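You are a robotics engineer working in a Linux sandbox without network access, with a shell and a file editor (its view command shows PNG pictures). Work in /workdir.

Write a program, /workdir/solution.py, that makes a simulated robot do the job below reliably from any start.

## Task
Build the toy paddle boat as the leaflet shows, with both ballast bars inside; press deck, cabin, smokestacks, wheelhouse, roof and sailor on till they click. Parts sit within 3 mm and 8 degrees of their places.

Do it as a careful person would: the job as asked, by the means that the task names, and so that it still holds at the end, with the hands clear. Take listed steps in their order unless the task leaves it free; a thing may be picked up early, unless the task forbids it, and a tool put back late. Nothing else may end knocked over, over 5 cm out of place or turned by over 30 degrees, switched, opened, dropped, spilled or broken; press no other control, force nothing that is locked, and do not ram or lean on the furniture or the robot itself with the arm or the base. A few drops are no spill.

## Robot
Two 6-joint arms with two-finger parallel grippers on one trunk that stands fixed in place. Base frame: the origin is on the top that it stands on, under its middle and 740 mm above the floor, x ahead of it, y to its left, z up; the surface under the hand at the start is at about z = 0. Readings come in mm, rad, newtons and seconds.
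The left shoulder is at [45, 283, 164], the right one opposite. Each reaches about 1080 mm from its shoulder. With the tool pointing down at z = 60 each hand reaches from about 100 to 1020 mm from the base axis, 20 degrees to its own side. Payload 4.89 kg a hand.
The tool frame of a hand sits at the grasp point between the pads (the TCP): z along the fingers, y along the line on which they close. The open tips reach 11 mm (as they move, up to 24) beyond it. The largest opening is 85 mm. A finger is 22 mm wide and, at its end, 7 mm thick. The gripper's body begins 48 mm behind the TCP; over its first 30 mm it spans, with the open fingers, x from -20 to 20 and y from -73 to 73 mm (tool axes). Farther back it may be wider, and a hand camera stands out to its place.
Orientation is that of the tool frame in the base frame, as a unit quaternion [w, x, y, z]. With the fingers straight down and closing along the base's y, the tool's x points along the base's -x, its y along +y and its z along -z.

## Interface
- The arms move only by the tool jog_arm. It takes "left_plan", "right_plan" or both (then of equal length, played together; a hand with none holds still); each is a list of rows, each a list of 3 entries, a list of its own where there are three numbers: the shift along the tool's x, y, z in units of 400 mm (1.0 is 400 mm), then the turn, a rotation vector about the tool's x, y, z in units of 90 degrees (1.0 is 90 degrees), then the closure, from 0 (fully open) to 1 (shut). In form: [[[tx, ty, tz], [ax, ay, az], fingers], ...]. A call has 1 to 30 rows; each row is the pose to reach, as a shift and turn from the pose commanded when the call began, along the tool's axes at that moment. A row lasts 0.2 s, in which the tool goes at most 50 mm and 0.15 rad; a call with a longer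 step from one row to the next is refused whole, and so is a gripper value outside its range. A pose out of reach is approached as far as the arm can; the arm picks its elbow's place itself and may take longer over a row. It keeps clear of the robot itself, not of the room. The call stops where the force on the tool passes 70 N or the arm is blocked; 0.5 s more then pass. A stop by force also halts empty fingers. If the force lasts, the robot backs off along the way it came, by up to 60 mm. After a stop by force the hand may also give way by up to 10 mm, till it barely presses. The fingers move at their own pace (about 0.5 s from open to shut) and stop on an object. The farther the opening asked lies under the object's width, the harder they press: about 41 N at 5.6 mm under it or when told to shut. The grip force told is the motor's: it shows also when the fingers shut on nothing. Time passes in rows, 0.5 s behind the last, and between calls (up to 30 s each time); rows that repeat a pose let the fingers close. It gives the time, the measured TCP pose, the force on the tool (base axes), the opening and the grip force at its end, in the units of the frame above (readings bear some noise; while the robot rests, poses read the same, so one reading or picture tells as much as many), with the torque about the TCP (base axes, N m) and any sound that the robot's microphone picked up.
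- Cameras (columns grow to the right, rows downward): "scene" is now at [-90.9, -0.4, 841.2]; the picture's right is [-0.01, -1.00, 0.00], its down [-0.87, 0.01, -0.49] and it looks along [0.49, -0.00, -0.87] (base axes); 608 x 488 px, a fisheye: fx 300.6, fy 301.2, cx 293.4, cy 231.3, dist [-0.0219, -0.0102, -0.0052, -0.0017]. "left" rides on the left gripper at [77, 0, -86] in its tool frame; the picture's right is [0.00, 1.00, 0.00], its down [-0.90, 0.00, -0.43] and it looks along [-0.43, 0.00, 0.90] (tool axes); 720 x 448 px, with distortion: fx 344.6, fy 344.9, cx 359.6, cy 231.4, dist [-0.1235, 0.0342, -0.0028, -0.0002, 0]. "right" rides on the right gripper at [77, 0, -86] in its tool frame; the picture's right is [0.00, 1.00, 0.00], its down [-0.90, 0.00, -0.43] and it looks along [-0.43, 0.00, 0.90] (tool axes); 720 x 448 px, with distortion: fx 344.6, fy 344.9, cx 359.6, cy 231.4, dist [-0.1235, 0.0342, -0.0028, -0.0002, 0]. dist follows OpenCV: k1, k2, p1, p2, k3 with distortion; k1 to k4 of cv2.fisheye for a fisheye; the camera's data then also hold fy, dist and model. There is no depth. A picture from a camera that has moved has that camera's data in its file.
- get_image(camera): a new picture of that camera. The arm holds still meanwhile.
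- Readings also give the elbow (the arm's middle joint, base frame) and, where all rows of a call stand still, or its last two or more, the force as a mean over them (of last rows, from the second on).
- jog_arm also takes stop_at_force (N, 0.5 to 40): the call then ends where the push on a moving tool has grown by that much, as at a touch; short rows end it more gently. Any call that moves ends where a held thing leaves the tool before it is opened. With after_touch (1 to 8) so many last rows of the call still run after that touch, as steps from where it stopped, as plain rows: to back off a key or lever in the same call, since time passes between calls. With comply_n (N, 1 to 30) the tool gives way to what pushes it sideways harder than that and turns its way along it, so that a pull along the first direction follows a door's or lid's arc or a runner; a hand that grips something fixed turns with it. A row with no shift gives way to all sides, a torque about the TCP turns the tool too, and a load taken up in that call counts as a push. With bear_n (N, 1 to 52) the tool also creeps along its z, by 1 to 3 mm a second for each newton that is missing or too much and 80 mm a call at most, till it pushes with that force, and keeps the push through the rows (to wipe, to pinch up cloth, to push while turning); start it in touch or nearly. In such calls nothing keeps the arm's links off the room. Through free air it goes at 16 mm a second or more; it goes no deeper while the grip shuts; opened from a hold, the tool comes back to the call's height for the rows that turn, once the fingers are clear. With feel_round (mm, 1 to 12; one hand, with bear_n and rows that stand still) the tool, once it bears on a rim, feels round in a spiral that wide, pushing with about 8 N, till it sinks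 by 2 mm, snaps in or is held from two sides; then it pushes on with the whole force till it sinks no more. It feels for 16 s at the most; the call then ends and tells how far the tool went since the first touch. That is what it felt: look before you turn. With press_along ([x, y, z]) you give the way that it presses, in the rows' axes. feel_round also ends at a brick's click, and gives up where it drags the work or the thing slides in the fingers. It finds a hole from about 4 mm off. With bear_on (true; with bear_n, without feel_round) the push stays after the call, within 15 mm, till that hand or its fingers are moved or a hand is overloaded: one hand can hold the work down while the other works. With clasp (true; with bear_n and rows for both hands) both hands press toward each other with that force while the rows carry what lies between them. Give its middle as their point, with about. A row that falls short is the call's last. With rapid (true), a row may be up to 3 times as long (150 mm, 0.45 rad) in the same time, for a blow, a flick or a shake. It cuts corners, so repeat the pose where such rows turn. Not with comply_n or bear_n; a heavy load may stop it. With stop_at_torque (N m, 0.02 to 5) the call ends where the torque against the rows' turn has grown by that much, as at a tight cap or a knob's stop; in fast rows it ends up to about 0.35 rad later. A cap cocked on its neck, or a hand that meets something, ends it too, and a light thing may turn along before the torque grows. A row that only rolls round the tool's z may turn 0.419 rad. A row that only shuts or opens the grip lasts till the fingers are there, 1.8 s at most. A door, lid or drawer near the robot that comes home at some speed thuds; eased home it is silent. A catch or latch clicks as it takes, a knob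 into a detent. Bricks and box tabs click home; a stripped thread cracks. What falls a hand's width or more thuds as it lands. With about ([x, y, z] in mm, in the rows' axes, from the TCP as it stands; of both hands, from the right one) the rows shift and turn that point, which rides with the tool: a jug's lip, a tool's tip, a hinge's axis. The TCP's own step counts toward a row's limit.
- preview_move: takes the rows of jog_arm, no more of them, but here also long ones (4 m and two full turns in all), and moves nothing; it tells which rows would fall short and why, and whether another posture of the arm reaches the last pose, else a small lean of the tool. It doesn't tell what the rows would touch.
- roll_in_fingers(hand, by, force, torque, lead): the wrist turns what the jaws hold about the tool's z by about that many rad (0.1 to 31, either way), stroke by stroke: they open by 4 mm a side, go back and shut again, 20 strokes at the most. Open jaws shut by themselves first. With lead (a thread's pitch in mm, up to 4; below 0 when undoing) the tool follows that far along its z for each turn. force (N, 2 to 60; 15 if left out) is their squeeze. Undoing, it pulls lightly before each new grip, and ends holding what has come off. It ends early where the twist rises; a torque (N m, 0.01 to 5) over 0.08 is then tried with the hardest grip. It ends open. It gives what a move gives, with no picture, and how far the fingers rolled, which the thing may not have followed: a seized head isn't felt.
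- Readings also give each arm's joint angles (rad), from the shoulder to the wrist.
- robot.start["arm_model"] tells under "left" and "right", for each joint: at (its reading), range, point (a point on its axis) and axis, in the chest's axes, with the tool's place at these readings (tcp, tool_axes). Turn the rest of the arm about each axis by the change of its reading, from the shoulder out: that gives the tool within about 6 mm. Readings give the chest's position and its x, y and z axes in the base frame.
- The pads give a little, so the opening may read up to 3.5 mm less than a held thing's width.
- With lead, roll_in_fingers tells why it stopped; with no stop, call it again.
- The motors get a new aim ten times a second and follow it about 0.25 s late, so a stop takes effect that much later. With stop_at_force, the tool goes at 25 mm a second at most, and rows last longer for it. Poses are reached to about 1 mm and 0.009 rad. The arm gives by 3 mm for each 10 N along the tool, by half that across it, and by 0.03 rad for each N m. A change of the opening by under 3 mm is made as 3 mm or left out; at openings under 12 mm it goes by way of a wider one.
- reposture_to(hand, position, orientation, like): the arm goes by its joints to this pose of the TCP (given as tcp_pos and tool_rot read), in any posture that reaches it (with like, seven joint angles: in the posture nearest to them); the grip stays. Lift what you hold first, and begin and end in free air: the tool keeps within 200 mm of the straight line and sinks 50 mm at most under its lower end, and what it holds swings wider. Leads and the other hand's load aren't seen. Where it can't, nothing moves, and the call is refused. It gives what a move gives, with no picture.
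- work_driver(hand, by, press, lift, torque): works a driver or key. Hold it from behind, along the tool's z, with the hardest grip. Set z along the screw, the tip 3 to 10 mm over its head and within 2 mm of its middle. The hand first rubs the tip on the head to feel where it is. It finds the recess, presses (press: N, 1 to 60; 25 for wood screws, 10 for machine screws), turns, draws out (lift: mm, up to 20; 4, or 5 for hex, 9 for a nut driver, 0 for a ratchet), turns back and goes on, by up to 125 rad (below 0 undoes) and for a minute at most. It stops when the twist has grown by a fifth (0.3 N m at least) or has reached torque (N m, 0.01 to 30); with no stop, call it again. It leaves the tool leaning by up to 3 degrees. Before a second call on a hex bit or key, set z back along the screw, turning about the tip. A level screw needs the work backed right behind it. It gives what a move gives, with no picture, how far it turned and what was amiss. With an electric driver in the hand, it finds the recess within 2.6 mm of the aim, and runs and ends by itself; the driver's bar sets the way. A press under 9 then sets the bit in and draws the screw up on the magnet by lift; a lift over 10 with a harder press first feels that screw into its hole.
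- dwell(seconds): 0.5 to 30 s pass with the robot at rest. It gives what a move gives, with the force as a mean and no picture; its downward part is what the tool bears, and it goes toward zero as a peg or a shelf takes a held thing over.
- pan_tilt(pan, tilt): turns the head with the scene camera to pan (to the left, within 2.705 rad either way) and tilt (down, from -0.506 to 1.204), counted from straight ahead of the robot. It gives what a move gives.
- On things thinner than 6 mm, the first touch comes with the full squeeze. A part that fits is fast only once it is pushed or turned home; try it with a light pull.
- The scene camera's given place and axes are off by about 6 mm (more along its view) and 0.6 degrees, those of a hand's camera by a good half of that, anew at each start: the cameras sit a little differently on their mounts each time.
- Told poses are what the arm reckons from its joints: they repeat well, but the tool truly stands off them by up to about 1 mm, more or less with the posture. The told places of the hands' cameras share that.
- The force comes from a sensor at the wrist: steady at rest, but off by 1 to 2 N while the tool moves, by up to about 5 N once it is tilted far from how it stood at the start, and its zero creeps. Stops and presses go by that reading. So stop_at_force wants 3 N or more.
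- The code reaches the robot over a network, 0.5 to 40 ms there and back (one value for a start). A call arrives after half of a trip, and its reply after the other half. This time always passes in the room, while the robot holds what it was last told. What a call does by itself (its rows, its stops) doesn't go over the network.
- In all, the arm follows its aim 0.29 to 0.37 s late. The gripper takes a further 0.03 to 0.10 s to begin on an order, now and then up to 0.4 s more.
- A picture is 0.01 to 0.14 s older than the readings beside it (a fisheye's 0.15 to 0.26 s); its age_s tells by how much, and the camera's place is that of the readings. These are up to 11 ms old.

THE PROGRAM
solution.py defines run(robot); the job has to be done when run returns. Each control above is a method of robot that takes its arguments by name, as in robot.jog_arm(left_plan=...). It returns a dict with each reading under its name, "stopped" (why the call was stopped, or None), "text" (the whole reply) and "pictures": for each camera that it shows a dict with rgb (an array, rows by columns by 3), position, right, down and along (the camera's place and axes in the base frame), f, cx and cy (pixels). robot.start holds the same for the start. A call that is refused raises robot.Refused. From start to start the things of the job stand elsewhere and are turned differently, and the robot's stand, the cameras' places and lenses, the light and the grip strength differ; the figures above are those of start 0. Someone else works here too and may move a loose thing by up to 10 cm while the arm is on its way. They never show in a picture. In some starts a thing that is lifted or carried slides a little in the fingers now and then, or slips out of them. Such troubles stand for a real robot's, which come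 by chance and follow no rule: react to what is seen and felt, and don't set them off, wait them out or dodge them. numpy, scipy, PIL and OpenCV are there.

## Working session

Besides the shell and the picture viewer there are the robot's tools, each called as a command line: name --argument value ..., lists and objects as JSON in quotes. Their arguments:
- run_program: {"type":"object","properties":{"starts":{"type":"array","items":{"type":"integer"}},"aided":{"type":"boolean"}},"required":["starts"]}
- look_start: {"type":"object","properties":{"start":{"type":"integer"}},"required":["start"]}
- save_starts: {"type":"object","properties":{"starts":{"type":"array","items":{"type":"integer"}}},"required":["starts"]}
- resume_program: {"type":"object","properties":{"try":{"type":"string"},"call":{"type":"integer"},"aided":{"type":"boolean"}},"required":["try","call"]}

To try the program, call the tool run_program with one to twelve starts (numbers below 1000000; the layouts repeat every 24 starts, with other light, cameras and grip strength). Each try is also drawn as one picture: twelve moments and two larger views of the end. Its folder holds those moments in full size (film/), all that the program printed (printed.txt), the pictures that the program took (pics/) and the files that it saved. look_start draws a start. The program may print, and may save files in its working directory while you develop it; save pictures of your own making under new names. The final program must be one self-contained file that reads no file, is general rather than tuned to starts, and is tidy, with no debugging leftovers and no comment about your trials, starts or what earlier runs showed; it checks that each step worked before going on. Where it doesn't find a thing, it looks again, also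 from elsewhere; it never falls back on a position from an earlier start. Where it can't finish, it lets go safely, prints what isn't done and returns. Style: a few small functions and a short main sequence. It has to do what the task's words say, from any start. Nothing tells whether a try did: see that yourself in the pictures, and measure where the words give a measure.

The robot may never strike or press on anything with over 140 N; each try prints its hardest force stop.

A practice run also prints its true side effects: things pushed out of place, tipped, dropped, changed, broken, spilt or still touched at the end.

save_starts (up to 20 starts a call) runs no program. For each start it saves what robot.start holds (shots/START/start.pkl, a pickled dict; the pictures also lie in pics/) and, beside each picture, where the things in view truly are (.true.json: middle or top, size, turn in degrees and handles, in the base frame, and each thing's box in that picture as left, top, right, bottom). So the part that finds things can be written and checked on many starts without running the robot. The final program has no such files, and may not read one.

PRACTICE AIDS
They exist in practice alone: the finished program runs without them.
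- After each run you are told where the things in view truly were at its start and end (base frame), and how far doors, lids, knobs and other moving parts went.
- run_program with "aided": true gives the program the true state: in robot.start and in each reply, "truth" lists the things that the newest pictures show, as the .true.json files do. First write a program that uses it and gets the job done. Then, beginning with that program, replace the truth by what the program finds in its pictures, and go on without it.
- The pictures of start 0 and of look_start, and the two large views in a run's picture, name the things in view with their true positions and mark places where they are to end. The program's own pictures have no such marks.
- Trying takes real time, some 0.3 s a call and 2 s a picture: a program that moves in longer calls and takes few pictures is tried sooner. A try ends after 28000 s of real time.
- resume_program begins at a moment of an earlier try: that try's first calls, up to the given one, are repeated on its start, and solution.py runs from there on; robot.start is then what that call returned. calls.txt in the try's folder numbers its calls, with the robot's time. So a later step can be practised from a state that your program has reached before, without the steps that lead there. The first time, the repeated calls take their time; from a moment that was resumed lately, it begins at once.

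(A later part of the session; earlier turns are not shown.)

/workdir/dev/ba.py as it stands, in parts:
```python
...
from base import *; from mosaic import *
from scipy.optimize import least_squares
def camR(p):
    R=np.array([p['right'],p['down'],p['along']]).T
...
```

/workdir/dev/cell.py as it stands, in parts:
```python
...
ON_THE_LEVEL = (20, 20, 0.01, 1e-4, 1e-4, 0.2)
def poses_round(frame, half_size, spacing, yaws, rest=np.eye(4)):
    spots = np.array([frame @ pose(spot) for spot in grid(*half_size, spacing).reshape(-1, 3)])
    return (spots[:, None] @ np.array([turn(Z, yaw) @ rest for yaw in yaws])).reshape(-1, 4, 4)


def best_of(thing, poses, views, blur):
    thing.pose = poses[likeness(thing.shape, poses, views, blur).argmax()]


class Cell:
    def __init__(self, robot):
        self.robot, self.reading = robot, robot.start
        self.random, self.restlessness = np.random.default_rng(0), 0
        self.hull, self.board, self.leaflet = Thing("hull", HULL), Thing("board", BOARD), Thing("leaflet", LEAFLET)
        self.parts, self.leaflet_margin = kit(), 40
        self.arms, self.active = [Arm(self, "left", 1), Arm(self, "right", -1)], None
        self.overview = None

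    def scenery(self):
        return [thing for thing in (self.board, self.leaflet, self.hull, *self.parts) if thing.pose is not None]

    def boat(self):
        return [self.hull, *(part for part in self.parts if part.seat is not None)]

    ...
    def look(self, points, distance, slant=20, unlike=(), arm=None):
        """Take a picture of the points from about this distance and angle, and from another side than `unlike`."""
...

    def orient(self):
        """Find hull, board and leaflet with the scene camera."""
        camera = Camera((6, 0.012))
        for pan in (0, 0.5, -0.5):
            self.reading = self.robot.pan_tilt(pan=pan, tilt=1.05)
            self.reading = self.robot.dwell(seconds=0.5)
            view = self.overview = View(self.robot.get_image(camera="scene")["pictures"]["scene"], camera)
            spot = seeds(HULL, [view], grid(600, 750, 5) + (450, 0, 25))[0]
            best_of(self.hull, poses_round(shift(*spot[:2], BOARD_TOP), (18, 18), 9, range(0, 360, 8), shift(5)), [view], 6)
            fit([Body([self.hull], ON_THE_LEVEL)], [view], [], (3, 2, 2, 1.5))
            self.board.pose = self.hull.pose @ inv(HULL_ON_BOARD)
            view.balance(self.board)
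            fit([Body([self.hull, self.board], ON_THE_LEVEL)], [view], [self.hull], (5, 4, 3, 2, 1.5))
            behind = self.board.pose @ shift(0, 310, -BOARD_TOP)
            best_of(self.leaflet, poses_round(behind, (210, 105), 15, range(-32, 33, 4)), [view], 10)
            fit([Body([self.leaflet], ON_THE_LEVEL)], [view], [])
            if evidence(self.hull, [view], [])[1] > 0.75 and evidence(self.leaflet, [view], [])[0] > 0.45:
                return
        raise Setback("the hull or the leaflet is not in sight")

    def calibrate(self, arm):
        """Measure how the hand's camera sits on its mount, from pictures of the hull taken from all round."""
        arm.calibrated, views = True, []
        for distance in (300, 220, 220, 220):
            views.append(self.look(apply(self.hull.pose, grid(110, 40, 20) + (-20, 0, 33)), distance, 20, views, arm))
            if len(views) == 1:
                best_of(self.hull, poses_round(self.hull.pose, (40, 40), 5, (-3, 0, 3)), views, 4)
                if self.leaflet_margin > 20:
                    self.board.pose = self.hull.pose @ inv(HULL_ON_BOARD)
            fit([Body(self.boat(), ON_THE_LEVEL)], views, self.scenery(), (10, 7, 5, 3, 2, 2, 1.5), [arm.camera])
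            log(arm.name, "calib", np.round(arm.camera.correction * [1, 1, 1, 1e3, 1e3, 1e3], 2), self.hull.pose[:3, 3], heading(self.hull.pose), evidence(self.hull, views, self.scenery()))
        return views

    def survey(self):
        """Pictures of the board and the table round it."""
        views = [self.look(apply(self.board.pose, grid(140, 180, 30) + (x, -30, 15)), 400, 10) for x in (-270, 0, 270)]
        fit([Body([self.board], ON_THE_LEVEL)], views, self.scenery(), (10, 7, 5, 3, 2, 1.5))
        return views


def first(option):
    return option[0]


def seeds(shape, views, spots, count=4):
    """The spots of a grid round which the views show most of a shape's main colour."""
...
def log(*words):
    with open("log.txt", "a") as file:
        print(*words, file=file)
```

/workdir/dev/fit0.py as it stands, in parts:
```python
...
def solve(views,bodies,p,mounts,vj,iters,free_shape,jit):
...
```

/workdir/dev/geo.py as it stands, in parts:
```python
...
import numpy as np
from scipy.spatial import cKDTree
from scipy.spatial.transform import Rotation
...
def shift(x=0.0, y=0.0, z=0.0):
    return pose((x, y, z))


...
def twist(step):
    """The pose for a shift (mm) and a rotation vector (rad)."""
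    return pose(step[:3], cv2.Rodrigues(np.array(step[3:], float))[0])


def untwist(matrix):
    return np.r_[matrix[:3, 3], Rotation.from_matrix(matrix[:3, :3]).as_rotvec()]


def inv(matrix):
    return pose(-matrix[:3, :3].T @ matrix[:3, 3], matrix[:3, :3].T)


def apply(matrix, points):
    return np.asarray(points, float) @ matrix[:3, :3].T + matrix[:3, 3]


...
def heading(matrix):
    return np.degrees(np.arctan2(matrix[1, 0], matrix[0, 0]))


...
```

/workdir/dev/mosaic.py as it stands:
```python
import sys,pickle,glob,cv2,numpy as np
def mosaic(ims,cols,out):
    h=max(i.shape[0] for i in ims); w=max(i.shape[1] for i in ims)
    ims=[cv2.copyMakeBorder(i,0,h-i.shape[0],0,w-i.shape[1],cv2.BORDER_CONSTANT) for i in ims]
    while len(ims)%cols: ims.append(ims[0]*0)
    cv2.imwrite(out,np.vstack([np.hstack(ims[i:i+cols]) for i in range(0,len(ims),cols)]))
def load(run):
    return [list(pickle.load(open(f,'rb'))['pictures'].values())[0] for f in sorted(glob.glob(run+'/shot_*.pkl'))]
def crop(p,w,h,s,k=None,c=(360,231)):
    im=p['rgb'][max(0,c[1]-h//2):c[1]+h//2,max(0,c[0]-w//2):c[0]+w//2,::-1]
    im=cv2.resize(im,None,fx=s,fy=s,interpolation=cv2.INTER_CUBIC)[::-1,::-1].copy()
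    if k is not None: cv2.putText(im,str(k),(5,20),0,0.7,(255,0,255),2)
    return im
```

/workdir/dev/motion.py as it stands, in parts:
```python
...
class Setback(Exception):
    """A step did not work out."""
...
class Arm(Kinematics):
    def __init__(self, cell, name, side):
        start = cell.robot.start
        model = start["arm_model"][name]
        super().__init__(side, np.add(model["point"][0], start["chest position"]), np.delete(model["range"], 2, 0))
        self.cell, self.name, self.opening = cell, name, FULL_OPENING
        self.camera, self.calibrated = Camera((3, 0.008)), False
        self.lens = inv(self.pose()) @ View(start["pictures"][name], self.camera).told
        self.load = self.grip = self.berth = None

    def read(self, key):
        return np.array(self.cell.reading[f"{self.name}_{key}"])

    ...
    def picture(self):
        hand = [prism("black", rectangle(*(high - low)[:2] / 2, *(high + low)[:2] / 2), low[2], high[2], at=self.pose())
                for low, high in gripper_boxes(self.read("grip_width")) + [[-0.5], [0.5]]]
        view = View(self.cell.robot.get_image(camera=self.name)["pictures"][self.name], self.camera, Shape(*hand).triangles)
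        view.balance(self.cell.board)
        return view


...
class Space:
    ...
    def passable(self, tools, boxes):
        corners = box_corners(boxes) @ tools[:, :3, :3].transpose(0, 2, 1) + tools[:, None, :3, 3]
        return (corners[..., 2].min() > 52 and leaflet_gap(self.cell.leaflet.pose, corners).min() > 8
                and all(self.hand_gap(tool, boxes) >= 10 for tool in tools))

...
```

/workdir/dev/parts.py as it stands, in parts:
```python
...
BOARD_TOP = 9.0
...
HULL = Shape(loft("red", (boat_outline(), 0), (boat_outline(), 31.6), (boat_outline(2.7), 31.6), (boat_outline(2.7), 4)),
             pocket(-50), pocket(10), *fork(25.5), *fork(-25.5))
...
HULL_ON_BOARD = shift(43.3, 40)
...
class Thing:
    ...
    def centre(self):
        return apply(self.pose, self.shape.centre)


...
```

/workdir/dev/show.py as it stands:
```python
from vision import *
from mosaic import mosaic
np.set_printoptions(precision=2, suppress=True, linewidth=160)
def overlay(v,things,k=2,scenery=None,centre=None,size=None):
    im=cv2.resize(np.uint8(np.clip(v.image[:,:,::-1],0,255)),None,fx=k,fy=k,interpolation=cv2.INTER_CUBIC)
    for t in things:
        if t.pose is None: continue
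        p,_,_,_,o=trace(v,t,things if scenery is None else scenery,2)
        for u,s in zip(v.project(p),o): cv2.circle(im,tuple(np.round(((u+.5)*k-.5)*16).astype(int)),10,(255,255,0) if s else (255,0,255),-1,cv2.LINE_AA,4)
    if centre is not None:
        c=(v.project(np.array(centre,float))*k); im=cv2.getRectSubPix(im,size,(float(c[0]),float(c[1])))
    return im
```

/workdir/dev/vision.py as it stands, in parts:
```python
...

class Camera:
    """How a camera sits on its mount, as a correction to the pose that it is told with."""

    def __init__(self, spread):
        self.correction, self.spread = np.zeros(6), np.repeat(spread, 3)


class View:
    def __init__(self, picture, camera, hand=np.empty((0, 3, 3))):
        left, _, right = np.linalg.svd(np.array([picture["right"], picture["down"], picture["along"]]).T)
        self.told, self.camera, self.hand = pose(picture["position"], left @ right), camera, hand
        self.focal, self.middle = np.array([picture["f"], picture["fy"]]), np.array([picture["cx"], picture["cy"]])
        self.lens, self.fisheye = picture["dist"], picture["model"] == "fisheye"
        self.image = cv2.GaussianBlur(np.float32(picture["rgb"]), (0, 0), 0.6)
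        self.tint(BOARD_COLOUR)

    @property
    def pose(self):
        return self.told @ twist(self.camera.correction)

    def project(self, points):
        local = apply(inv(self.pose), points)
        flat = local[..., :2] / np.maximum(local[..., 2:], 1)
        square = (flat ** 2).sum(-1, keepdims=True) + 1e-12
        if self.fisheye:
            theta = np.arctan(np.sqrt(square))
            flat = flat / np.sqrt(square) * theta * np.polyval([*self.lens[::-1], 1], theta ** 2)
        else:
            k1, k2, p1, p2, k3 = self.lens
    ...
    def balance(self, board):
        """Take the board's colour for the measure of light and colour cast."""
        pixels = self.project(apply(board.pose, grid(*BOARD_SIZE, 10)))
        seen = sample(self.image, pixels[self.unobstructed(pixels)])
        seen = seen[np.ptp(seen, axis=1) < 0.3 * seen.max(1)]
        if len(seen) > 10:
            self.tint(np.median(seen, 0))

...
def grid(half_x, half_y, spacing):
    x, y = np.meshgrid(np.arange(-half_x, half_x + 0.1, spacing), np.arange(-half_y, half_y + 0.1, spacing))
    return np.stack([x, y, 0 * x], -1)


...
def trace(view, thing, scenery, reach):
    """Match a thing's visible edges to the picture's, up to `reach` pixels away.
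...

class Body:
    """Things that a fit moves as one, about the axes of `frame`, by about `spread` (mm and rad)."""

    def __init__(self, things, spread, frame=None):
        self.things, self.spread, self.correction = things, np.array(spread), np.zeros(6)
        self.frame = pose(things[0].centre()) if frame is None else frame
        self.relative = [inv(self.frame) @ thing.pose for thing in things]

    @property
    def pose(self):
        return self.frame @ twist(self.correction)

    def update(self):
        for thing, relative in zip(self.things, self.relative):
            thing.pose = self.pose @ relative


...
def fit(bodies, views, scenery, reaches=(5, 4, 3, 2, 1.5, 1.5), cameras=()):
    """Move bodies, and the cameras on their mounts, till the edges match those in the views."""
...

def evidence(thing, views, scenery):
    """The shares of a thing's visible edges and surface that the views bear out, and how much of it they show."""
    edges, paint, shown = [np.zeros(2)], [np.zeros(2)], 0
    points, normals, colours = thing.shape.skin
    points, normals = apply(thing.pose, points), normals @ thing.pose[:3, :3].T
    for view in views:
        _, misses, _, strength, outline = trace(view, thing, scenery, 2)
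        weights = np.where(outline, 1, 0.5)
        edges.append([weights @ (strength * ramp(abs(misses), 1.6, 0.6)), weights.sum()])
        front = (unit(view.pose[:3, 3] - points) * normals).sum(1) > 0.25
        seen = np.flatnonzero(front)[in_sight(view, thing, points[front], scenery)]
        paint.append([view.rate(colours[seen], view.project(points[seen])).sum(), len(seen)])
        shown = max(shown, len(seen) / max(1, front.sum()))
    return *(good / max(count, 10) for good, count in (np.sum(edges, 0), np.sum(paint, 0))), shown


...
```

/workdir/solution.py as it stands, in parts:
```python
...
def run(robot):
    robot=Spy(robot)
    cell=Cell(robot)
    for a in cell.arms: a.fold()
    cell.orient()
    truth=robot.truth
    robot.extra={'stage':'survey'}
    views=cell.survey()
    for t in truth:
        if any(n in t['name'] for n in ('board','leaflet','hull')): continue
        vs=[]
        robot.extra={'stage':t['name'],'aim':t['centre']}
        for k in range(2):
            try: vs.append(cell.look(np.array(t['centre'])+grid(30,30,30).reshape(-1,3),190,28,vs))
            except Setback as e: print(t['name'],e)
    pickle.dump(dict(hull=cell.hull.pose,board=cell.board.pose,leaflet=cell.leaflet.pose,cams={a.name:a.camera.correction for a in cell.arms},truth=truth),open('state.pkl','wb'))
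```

```bash
cd /workdir/dev; python3 - <<'EOF'
s=open('vision.py').read()
a=s.index("class Body:"); b=s.index("def evidence(")
s=s[:a]+'''def fit(things, views, scenery, spread, reaches=(5, 4, 3, 2, 1.5, 1.5), frame=None):
    """Move things as one till their edges match the views; `spread` (mm, rad) is what to expect in `frame`."""
    frame = pose(things[0].centre()) if frame is None else frame
    relative = [inv(frame) @ thing.pose for thing in things]
    stiffness, correction = 1 / np.square(spread), np.zeros(6)
    for reach in reaches:
        normal, pull, moved = np.diag(stiffness), -stiffness * correction, frame @ twist(correction)
        for view in views:
            points, misses, gradients, strength, outline = map(np.concatenate, zip(*(
                trace(view, thing, scenery, reach) for thing in things)))
            weights = strength * np.where(outline, 1, 0.5) / (1 + (misses / (0.3 * reach)) ** 2)
            weights *= min(1, 60 / (weights.sum() + 1)) / 0.35 ** 2
            rows = np.c_[gradients @ frame[:3, :3], np.cross(points - moved[:3, 3], gradients) @ frame[:3, :3]]
            normal += rows.T @ (rows * weights[:, None])
            pull += rows.T @ (weights * misses)
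        correction += np.linalg.solve(normal, pull)
        for thing, offset in zip(things, relative):
            thing.pose = frame @ twist(correction) @ offset


'''+s[b:]
a=s.index("class Camera:"); b=s.index("class View:")
s=s[:a]+s[b:]
s=s.replace('''    def __init__(self, picture, camera, hand=np.empty((0, 3, 3))):''','''    def __init__(self, picture, mount=np.eye(4), hand=np.empty((0, 3, 3))):''')
s=s.replace('''        self.told, self.camera, self.hand = pose(picture["position"], left @ right), camera, hand
''','''        self.told, self.hand = pose(picture["position"], left @ right), hand
        self.pose = self.told @ mount
''')
s=s.replace('''    @property
    def pose(self):
        return self.told @ twist(self.camera.correction)

''','')
open('vision.py','w').write(s)

s=open('motion.py').read()
s=s.replace('''        self.camera, self.calibrated = Camera((3, 0.008)), False
        self.lens = inv(self.pose()) @ View(start["pictures"][name], self.camera).told
''','''        self.lens = inv(self.pose()) @ View(start["pictures"][name]).told
        self.mount, self.calibrated = np.eye(4), False
''').replace("self.camera, Shape","self.mount, Shape")
s=s.replace("return (corners[..., 2].min() > 52 and","level = 52 if all(part.pose is not None for part in self.cell.parts) else 85\n        return (corners[..., 2].min() > level and")
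open('motion.py','w').write(s)

s=open('geo.py').read()
s=s.replace("from scipy.spatial import cKDTree","from scipy.optimize import least_squares\nfrom scipy.spatial import cKDTree")
open('geo.py','w').write(s)

s=open('cell.py').read()
a=s.index("    def orient(self):"); b=s.index("def first(option)")
s=s[:a]+'''    def orient(self):
        """Find hull, board and leaflet with the scene camera."""
        for pan in (0, 0.5, -0.5):
            self.robot.pan_tilt(pan=pan, tilt=1.05)
            self.reading = self.robot.dwell(seconds=0.5)
            views = [View(self.robot.get_image(camera="scene")["pictures"]["scene"])]
            for spot in seeds(HULL, views, grid(600, 750, 5) + (450, 0, 25), 1):
                best_of(self.hull, poses_round(shift(*spot[:2], BOARD_TOP), (18, 18), 9, range(0, 360, 8), shift(5)), views, 6)
                fit([self.hull], views, [], ON_THE_LEVEL, (3, 2, 2, 1.5))
                self.board.pose = self.hull.pose @ inv(HULL_ON_BOARD)
                views[0].balance(self.board)
                fit([self.hull, self.board], views, [self.hull], ON_THE_LEVEL)
                behind = self.board.pose @ shift(0, 310, -BOARD_TOP)
                best_of(self.leaflet, poses_round(behind, (210, 105), 15, range(-32, 33, 4)), views, 10)
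                fit([self.leaflet], views, [], ON_THE_LEVEL)
                if evidence(self.hull, views, [])[1] > 0.75 and evidence(self.leaflet, views, [])[0] > 0.45:
                    return
        raise Setback("the hull or the leaflet is not in sight")

    def carry(self, things, change):
        for thing in things:
            thing.pose = change @ thing.pose

    def calibrate(self, arm):
        """Measure how the hand's camera sits on its mount, from pictures of the hull taken from all round."""
        rough, arm.calibrated = not any(each.calibrated for each in self.arms), True
        views, marks = [], []
        for distance in (300, 220, 220, 220):
            view = self.look(apply(self.hull.pose, grid(110, 40, 20) + (-20, 0, 33)), distance, 20, views, arm)
            before = self.hull.pose
            best_of(self.hull, poses_round(before, (12, 12) if views else (44, 44), 4, (-2, 0, 2)), [view], 3)
            self.carry(self.boat()[1:], self.hull.pose @ inv(before))
            fit(self.boat(), [view], self.scenery(), (10, 10, 4, 0.01, 0.01, 0.05), (6, 5, 4, 3, 2, 2, 1.5, 1.5))
            log(arm.name, "view", self.hull.pose[:3, 3], np.array(evidence(self.hull, [view], self.scenery())))
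            views.append(view)
            marks.append(view.project(apply(self.hull.pose, HULL.corners)))
            arm.mount, level = solve_mount(views, marks, before)
            self.carry(self.boat(), level @ inv(self.hull.pose))
            if rough:
                self.carry([self.board, self.leaflet], level @ inv(before))
            log(arm.name, "calib", untwist(arm.mount) * [1, 1, 1, 1e3, 1e3, 1e3], self.hull.pose[:3, 3], round(heading(self.hull.pose), 2))
        self.leaflet_margin = 18

    def survey(self):
        """Pictures of the board and the table round it."""
        views = [self.look(apply(self.board.pose, grid(140, 180, 30) + (x, -30, 15)), 400, 10) for x in (-270, 0, 270)]
        fit([self.board], views, self.scenery(), ON_THE_LEVEL, (10, 7, 5, 3, 2, 1.5))
        return views


def solve_mount(views, marks, guess):
    """The camera's offset on its mount and the level pose of the hull that put the hull's corners on the marks."""
    def unpack(unknowns):
        return twist(unknowns[:6]), guess @ twist([*unknowns[6:8], 0, 0, 0, unknowns[8]])

    def errors(unknowns):
        mount, hull = unpack(unknowns)
        for view in views:
            view.pose = view.told @ mount
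        misses = [view.project(apply(hull, HULL.corners)) - seen for view, seen in zip(views, marks)]
        return np.r_[np.ravel(misses) / 3, unknowns[:6] / np.repeat([3, 0.007], 3)]

    solution = least_squares(errors, np.zeros(9), x_scale="jac").x
    log("  rms", np.sqrt((errors(solution)[:-6].reshape(len(views), -1) ** 2).mean(1)) * 3)
    return unpack(solution)


'''+s[b:]
s=s.replace("        self.overview = None\n","")
open('cell.py','w').write(s)
s=open('../solution.py').read()
s=s.replace("a.camera.correction","a.mount").replace("truth=robot.truth\n","truth=robot.start['truth']\n")
open('../solution.py','w').write(s)
EOF
```

```text
(no output)
```

run_program --starts '[1,2,4,10,22,18]' --aided true

```text
start 1: the program ran to its end; ended at 237 s after 86 calls; force stops 0; side effects: none; picture: runs/012_start1/film.png
truly, at the start (base frame, mm): steel ballast bar middle [657.0, -278.0, 16.0], turned 17.0 degrees; steel ballast bar middle [644.0, -234.0, 16.0], turned 26.0 degrees; paddle wheel middle [660.0, -380.0, 28.0], turned 90.0 degrees; toy life ring middle [657.0, -151.0, 14.0], turned 104.0 degrees; boat mast middle [685.0, -65.0, 42.0], turned 90.0 degrees; boat deck middle [564.0, -411.0, 22.0], turned -91.0 degrees; boat cabin middle [514.0, 216.0, 27.0], turned -12.0 degrees; boat smokestack middle [745.0, 54.0, 15.0], turned 5.0 degrees; boat smokestack middle [579.0, 192.0, 17.0], turned -123.0 degrees; boat wheelhouse middle [643.0, 93.0, 25.0], turned 69.0 degrees; wheelhouse roof middle [724.0, 203.0, 14.0], turned -7.0 degrees; toy sailor middle [729.0, 90.0, 18.0], turned -163.0 degrees; paddle boat work board middle [600.0, -110.0, 13.0], turned 90.0 degrees; paddle boat hull middle [560.0, -89.0, 25.0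], turned 90.0 degrees; paddle boat leaflet middle [293.0, -22.0, 133.0], turned 81.0 degrees
truly, at the end (base frame, mm): steel ballast bar middle [657.0, -278.0, 16.0], turned 17.0 degrees; steel ballast bar middle [644.0, -234.0, 16.0], turned 26.0 degrees; paddle wheel middle [660.0, -380.0, 28.0], turned 90.0 degrees; toy life ring middle [657.0, -151.0, 14.0], turned 104.0 degrees; boat mast middle [685.0, -65.0, 42.0], turned 90.0 degrees; boat deck middle [564.0, -411.0, 22.0], turned -91.0 degrees; boat cabin middle [514.0, 216.0, 27.0], turned -12.0 degrees; boat smokestack middle [745.0, 54.0, 15.0], turned 5.0 degrees; boat smokestack middle [579.0, 192.0, 17.0], turned -123.0 degrees; boat wheelhouse middle [643.0, 93.0, 25.0], turned 69.0 degrees; wheelhouse roof middle [724.0, 203.0, 14.0], turned -7.0 degrees; toy sailor middle [729.0, 90.0, 18.0], turned -163.0 degrees; paddle boat work board middle [600.0, -110.0, 13.0], turned 90.0 degrees; paddle boat hull middle [560.0, -89.0, 25.0], turned 90.0 degrees

start 2: the program ran to its end; ended at 206 s after 77 calls; force stops 0; side effects: none; picture: runs/012_start2/film.png
truly, at the start (base frame, mm): steel ballast bar middle [235.0, -88.0, 16.0], turned 23.0 degrees; steel ballast bar middle [281.0, -121.0, 16.0], turned -27.0 degrees; paddle wheel middle [198.0, -170.0, 28.0], turned 45.0 degrees; toy life ring middle [378.0, -30.0, 14.0], turned -74.0 degrees; boat mast middle [438.0, 35.0, 42.0], turned 45.0 degrees; boat deck middle [132.0, -31.0, 22.0], turned 45.0 degrees; boat cabin middle [595.0, 339.0, 23.0], turned -16.0 degrees; boat smokestack middle [479.0, 211.0, 17.0], turned 113.0 degrees; boat smokestack middle [532.0, 273.0, 17.0], turned -2.0 degrees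; boat wheelhouse middle [512.0, 175.0, 25.0], turned -154.0 degrees; wheelhouse roof middle [465.0, 354.0, 14.0], turned -134.0 degrees; toy sailor middle [519.0, 56.0, 17.0], turned 150.0 degrees; paddle boat leaflet middle [154.0, 242.0, 133.0], turned 48.0 degrees; paddle boat hull middle [333.0, 107.0, 25.0], turned 45.0 degrees; paddle boat work board middle [346.0, 64.0, 13.0], turned 45.0 degrees
truly, at the end (base frame, mm): steel ballast bar middle [235.0, -88.0, 16.0], turned 23.0 degrees; steel ballast bar middle [281.0, -121.0, 16.0], turned -27.0 degrees; paddle wheel middle [198.0, -170.0, 28.0], turned 45.0 degrees; toy life ring middle [378.0, -30.0, 14.0], turned -74.0 degrees; boat mast middle [438.0, 35.0, 42.0], turned 45.0 degrees; boat deck middle [132.0, -31.0, 22.0], turned 45.0 degrees; boat cabin middle [595.0, 339.0, 23.0], turned -16.0 degrees; boat smokestack middle [479.0, 211.0, 17.0], turned 113.0 degrees; boat smokestack middle [532.0, 273.0, 17.0], turned -2.0 degrees; boat wheelhouse middle [512.0, 175.0, 25.0], turned -154.0 degrees; wheelhouse roof middle [465.0, 354.0, 14.0], turned -134.0 degrees; toy sailor middle [519.0, 56.0, 17.0], turned 150.0 degrees; paddle boat work board middle [346.0, 64.0, 13.0], turned 45.0 degrees; paddle boat hull middle [333.0, 107.0, 25.0], turned 45.0 degrees; paddle boat leaflet middle [154.0, 242.0, 133.0], turned 48.0 degrees

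start 4: the program ran to its end; ended at 203 s after 74 calls; force stops 0; side effects: none; picture: runs/012_start4/film.png
truly, at the start (base frame, mm): steel ballast bar middle [345.0, -61.0, 16.0], turned 178.0 degrees; steel ballast bar middle [259.0, -150.0, 16.0], turned -26.0 degrees; paddle wheel middle [198.0, -241.0, 28.0], turned 45.0 degrees; toy life ring middle [303.0, -113.0, 14.0], turned -119.0 degrees; boat mast middle [438.0, -35.0, 42.0], turned 45.0 degrees; boat deck middle [132.0, -102.0, 22.0], turned 45.0 degrees; boat cabin middle [624.0, 168.0, 27.0], turned -100.0 degrees; boat smokestack middle [450.0, 5.0, 17.0], turned 100.0 degrees; boat smokestack middle [717.0, 97.0, 8.0], turned 1.0 degrees; boat wheelhouse middle [598.0, 24.0, 21.0], turned -120.0 degrees; wheelhouse roof middle [534.0, 292.0, 12.0], turned 164.0 degrees; toy sailor middle [499.0, -40.0, 17.0], turned 144.0 degrees; paddle boat work board middle [346.0, -7.0, 13.0], turned 45.0 degrees; paddle boat hull middle [333.0, 36.0, 25.0], turned 45.0 degrees; paddle boat leaflet middle [201.0, 275.0, 133.0], turned 54.0 degrees
truly, at the end (base frame, mm): steel ballast bar middle [345.0, -61.0, 16.0], turned 178.0 degrees; steel ballast bar middle [259.0, -150.0, 16.0], turned -26.0 degrees; paddle wheel middle [198.0, -241.0, 28.0], turned 45.0 degrees; toy life ring middle [303.0, -113.0, 14.0], turned -119.0 degrees; boat mast middle [438.0, -35.0, 42.0], turned 45.0 degrees; boat deck middle [132.0, -102.0, 22.0], turned 45.0 degrees; boat cabin middle [624.0, 168.0, 27.0], turned -100.0 degrees; boat smokestack middle [450.0, 5.0, 17.0], turned 100.0 degrees; boat smokestack middle [717.0, 97.0, 8.0], turned 1.0 degrees; boat wheelhouse middle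 [598.0, 24.0, 21.0], turned -120.0 degrees; wheelhouse roof middle [534.0, 292.0, 12.0], turned 164.0 degrees; toy sailor middle [499.0, -40.0, 17.0], turned 144.0 degrees; paddle boat work board middle [346.0, -7.0, 13.0], turned 45.0 degrees; paddle boat hull middle [333.0, 36.0, 25.0], turned 45.0 degrees; paddle boat leaflet middle [201.0, 275.0, 133.0], turned 54.0 degrees

start 10: the program ran to its end; ended at 228 s after 86 calls; force stops 0; side effects: none; picture: runs/012_start10/film.png
truly, at the start (base frame, mm): steel ballast bar middle [641.0, -79.0, 16.0], turned -113.0 degrees; steel ballast bar middle [619.0, -289.0, 16.0], turned 62.0 degrees; paddle wheel middle [660.0, -380.0, 28.0], turned 90.0 degrees; toy life ring middle [649.0, -228.0, 14.0], turned -59.0 degrees; boat mast middle [685.0, -65.0, 42.0], turned 90.0 degrees; boat deck middle [515.0, -329.0, 22.0], turned 90.0 degrees; boat cabin middle [519.0, 192.0, 27.0], turned -118.0 degrees; boat smokestack middle [701.0, -183.0, 17.0], turned -169.0 degrees; boat smokestack middle [738.0, 218.0, 17.0], turned 123.0 degrees; boat wheelhouse middle [699.0, 89.0, 25.0], turned -81.0 degrees; wheelhouse roof middle [737.0, 160.0, 14.0], turned -34.0 degrees; toy sailor middle [751.0, -97.0, 13.0], turned 136.0 degrees; paddle boat hull middle [560.0, -89.0, 25.0], turned 90.0 degrees; paddle boat work board middle [600.0, -110.0, 13.0], turned 90.0 degrees; paddle boat leaflet middle [303.0, -128.0, 133.0], turned 95.0 degrees
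truly, at the end (base frame, mm): steel ballast bar middle [641.0, -79.0, 16.0], turned -113.0 degrees; steel ballast bar middle [619.0, -289.0, 16.0], turned 62.0 degrees; paddle wheel middle [660.0, -380.0, 28.0], turned 90.0 degrees; toy life ring middle [649.0, -228.0, 14.0], turned -59.0 degrees; boat mast middle [685.0, -65.0, 42.0], turned 90.0 degrees; boat deck middle [515.0, -329.0, 22.0], turned 90.0 degrees; boat cabin middle [519.0, 192.0, 27.0], turned -118.0 degrees; boat smokestack middle [701.0, -183.0, 17.0], turned -169.0 degrees; boat smokestack middle [738.0, 218.0, 17.0], turned 123.0 degrees; boat wheelhouse middle [699.0, 89.0, 25.0], turned -81.0 degrees; wheelhouse roof middle [737.0, 160.0, 14.0], turned -34.0 degrees; toy sailor middle [751.0, -97.0, 13.0], turned 136.0 degrees; paddle boat work board middle [600.0, -110.0, 13.0], turned 90.0 degrees; paddle boat hull middle [560.0, -89.0, 25.0], turned 90.0 degrees; paddle boat leaflet middle [303.0, -128.0, 133.0], turned 95.0 degrees

start 22: the program ran to its end; ended at 216 s after 79 calls; force stops 0; side effects: none; picture: runs/012_start22/film.png
truly, at the start (base frame, mm): steel ballast bar middle [381.0, -18.0, 16.0], turned 162.0 degrees; steel ballast bar middle [400.0, -78.0, 16.0], turned -151.0 degrees; paddle wheel middle [523.0, -156.0, 28.0], turned 135.0 degrees; toy life ring middle [340.0, 46.0, 14.0], turned 87.0 degrees; boat mast middle [318.0, 85.0, 42.0], turned 135.0 degrees; boat deck middle [385.0, -222.0, 22.0], turned 135.0 degrees; boat cabin middle [21.0, 158.0, 27.0], turned -34.0 degrees; boat smokestack middle [278.0, 228.0, 12.0], turned 92.0 degrees; boat smokestack middle [85.0, 103.0, 17.0], turned 38.0 degrees; boat wheelhouse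 middle [358.0, 136.0, 22.0], turned 86.0 degrees; wheelhouse roof middle [139.0, 215.0, 14.0], turned -124.0 degrees; toy sailor middle [264.0, 65.0, 18.0], turned 100.0 degrees; paddle boat hull middle [246.0, -20.0, 25.0], turned 135.0 degrees; paddle boat work board middle [290.0, -7.0, 13.0], turned 135.0 degrees; paddle boat leaflet middle [160.0, -244.0, 133.0], turned 134.0 degrees
truly, at the end (base frame, mm): steel ballast bar middle [381.0, -18.0, 16.0], turned 162.0 degrees; steel ballast bar middle [400.0, -78.0, 16.0], turned -151.0 degrees; paddle wheel middle [523.0, -156.0, 28.0], turned 135.0 degrees; toy life ring middle [340.0, 46.0, 14.0], turned 87.0 degrees; boat mast middle [318.0, 85.0, 42.0], turned 135.0 degrees; boat deck middle [385.0, -222.0, 22.0], turned 135.0 degrees; boat cabin middle [21.0, 158.0, 27.0], turned -34.0 degrees; boat smokestack middle [278.0, 228.0, 12.0], turned 92.0 degrees; boat smokestack middle [85.0, 103.0, 17.0], turned 38.0 degrees; boat wheelhouse middle [358.0, 136.0, 22.0], turned 86.0 degrees; wheelhouse roof middle [139.0, 215.0, 14.0], turned -124.0 degrees; toy sailor middle [264.0, 65.0, 18.0], turned 100.0 degrees; paddle boat work board middle [290.0, -7.0, 13.0], turned 135.0 degrees; paddle boat hull middle [246.0, -20.0, 25.0], turned 135.0 degrees; paddle boat leaflet middle [160.0, -244.0, 133.0], turned 134.0 degrees

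start 18: the program ran to its end; ended at 251 s after 88 calls; force stops 0; side effects: none; picture: runs/012_start18/film.png
truly, at the start (base frame, mm): steel ballast bar middle [645.0, -257.0, 16.0], turned 104.0 degrees; steel ballast bar middle [660.0, -145.0, 16.0], turned -20.0 degrees; paddle wheel middle [660.0, -380.0, 28.0], turned 90.0 degrees; toy life ring middle [598.0, -246.0, 14.0], turned 53.0 degrees; boat mast middle [685.0, -65.0, 42.0], turned 90.0 degrees; boat deck middle [515.0, -329.0, 22.0], turned 90.0 degrees; boat cabin middle [736.0, 228.0, 25.0], turned -178.0 degrees; boat smokestack middle [630.0, 37.0, 17.0], turned -9.0 degrees; boat smokestack middle [536.0, 185.0, 17.0], turned -109.0 degrees; boat wheelhouse middle [752.0, 17.0, 21.0], turned -116.0 degrees; wheelhouse roof middle [686.0, 101.0, 14.0], turned 103.0 degrees; toy sailor middle [785.0, -166.0, 9.0], turned 179.0 degrees; paddle boat leaflet middle [305.0, -125.0, 133.0], turned 94.0 degrees; paddle boat hull middle [560.0, -89.0, 25.0], turned 90.0 degrees; paddle boat work board middle [600.0, -110.0, 13.0], turned 90.0 degrees
truly, at the end (base frame, mm): steel ballast bar middle [645.0, -257.0, 16.0], turned 104.0 degrees; steel ballast bar middle [660.0, -145.0, 16.0], turned -20.0 degrees; paddle wheel middle [660.0, -380.0, 28.0], turned 90.0 degrees; toy life ring middle [598.0, -246.0, 14.0], turned 53.0 degrees; boat mast middle [685.0, -65.0, 42.0], turned 90.0 degrees; boat deck middle [515.0, -329.0, 22.0], turned 90.0 degrees; boat cabin middle [736.0, 228.0, 25.0], turned -178.0 degrees; boat smokestack middle [536.0, 185.0, 17.0], turned -109.0 degrees; boat wheelhouse middle [752.0, 17.0, 21.0], turned -116.0 degrees; wheelhouse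 roof middle [686.0, 101.0, 14.0], turned 103.0 degrees; toy sailor middle [785.0, -166.0, 9.0], turned 179.0 degrees; paddle boat work board middle [600.0, -110.0, 13.0], turned 90.0 degrees; paddle boat hull middle [560.0, -89.0, 25.0], turned 90.0 degrees; paddle boat leaflet middle [305.0, -125.0, 133.0], turned 94.0 degrees
```

```bash
cd /workdir/runs; for s in 1 2 4 10 22 18; do echo "== $s"; grep -v '^  #' 012_start$s/log.txt | awk '/ view /{v=$0} /rms/{r=$0} /calib/{n++; if(n%4==0) print $0, r}'; grep -c 'picture' 012_start$s/log.txt; grep -E 'leant|blocked|reach' 012_start$s/log.txt; done; grep -v '^  #' 012_start18/log.txt | head -12
cd ../dev; cat > t_survey.py <<'EOF'
from show import *
from cell import *
import pickle,glob,sys
def loadrun(run):
    st=pickle.load(open(run+'/state.pkl','rb')); board=Thing('board',BOARD,st['board']); out=[]
    for f in sorted(glob.glob(run+'/v_*.pkl'))[1:]:
        p=pickle.load(open(f,'rb')); m=st['cams'][p['cam']]; m=twist(m) if m.shape==(6,) else m
        v=View(p,m); v.balance(board); v.p=p; out.append(v)
    return st,out
if __name__=='__main__':
    ims=[]
    for s in (1,2,22):
        st,vs=loadrun(f'/workdir/runs/012_start{s}')
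        ims+=[v.p['rgb'][:,:,::-1] for v in vs[4:7]]
    mosaic(ims,3,'/workdir/v/a.png')
EOF
python3 t_survey.py
```

```text
== 1
right calib [-2.78 -3.21 -8.71 -0.13 10.75  0.06] [560.1  -66.78   9.  ] 89.9   rms [0.41 0.27 0.24 0.37]
left calib [-1.55  1.11  7.84  2.73 -3.16 -3.97] [560.58 -67.24   9.  ] 90.1   rms [0.32 0.33 0.3  0.22]
36
== 2
right calib [-1.95 -0.54 -0.69 -4.37  2.41  5.25] [349.66 122.75   9.  ] 44.49   rms [0.31 0.74 0.78 0.44]
32
== 4
right calib [-0.32 -1.59  1.44 -0.18  5.29  1.38] [348.8   51.28   9.  ] 45.37   rms [0.18 0.34 0.34 0.2 ]
32
== 10
right calib [  5.06  -0.02   1.17  -3.17   4.31 -32.73] [559.47 -67.58   9.  ] 91.35   rms [0.3  1.22 1.25 0.59]
left calib [ 2.26  1.03 -5.17  4.16 11.13  0.29] [560.49 -67.02   9.  ] 90.39   rms [0.23 0.13 0.1  0.21]
36
== 22
left calib [ 0.01 -0.75 -2.75  2.32  1.52 -0.47] [230.92  -4.78   9.  ] 135.12   rms [0.1  0.11 0.14 0.16]
32
== 18
right calib [ 2.09 -1.3   2.44 -5.2   2.28  1.95] [560.11 -66.89   9.  ] 89.57   rms [0.26 0.26 0.18 0.19]
left calib [-0.57  1.98 -0.95 -0.25 -0.83 -1.33] [559.43 -66.97   9.  ] 90.01   rms [0.16 0.24 0.24 0.12]
36
right view [558.56 -69.3   11.86] [0.85 1.   0.93]
  rms [0.07]
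right calib [ 0.63 -1.04  2.17  1.72  2.24  0.57] [557.96 -68.64   9.  ] 89.52
right view [562.19 -66.26   9.18] [0.82 1.   0.95]
  rms [0.07 0.1 ]
right calib [ 2.31  0.62  2.87  1.57  2.73 -0.4 ] [559.77 -66.84   9.  ] 89.57
right view [559.6  -67.21   9.15] [0.81 1.   0.92]
  rms [0.13 0.25 0.19]
right calib [ 2.28 -0.33  2.51 -1.92  2.42 -0.04] [559.85 -66.96   9.  ] 89.65
right view [560.31 -66.82   9.49] [0.79 0.99 0.95]
  rms [0.26 0.26 0.18 0.19]
right calib [ 2.09 -1.3   2.44 -5.2   2.28  1.95] [560.11 -66.89   9.  ] 89.57
```

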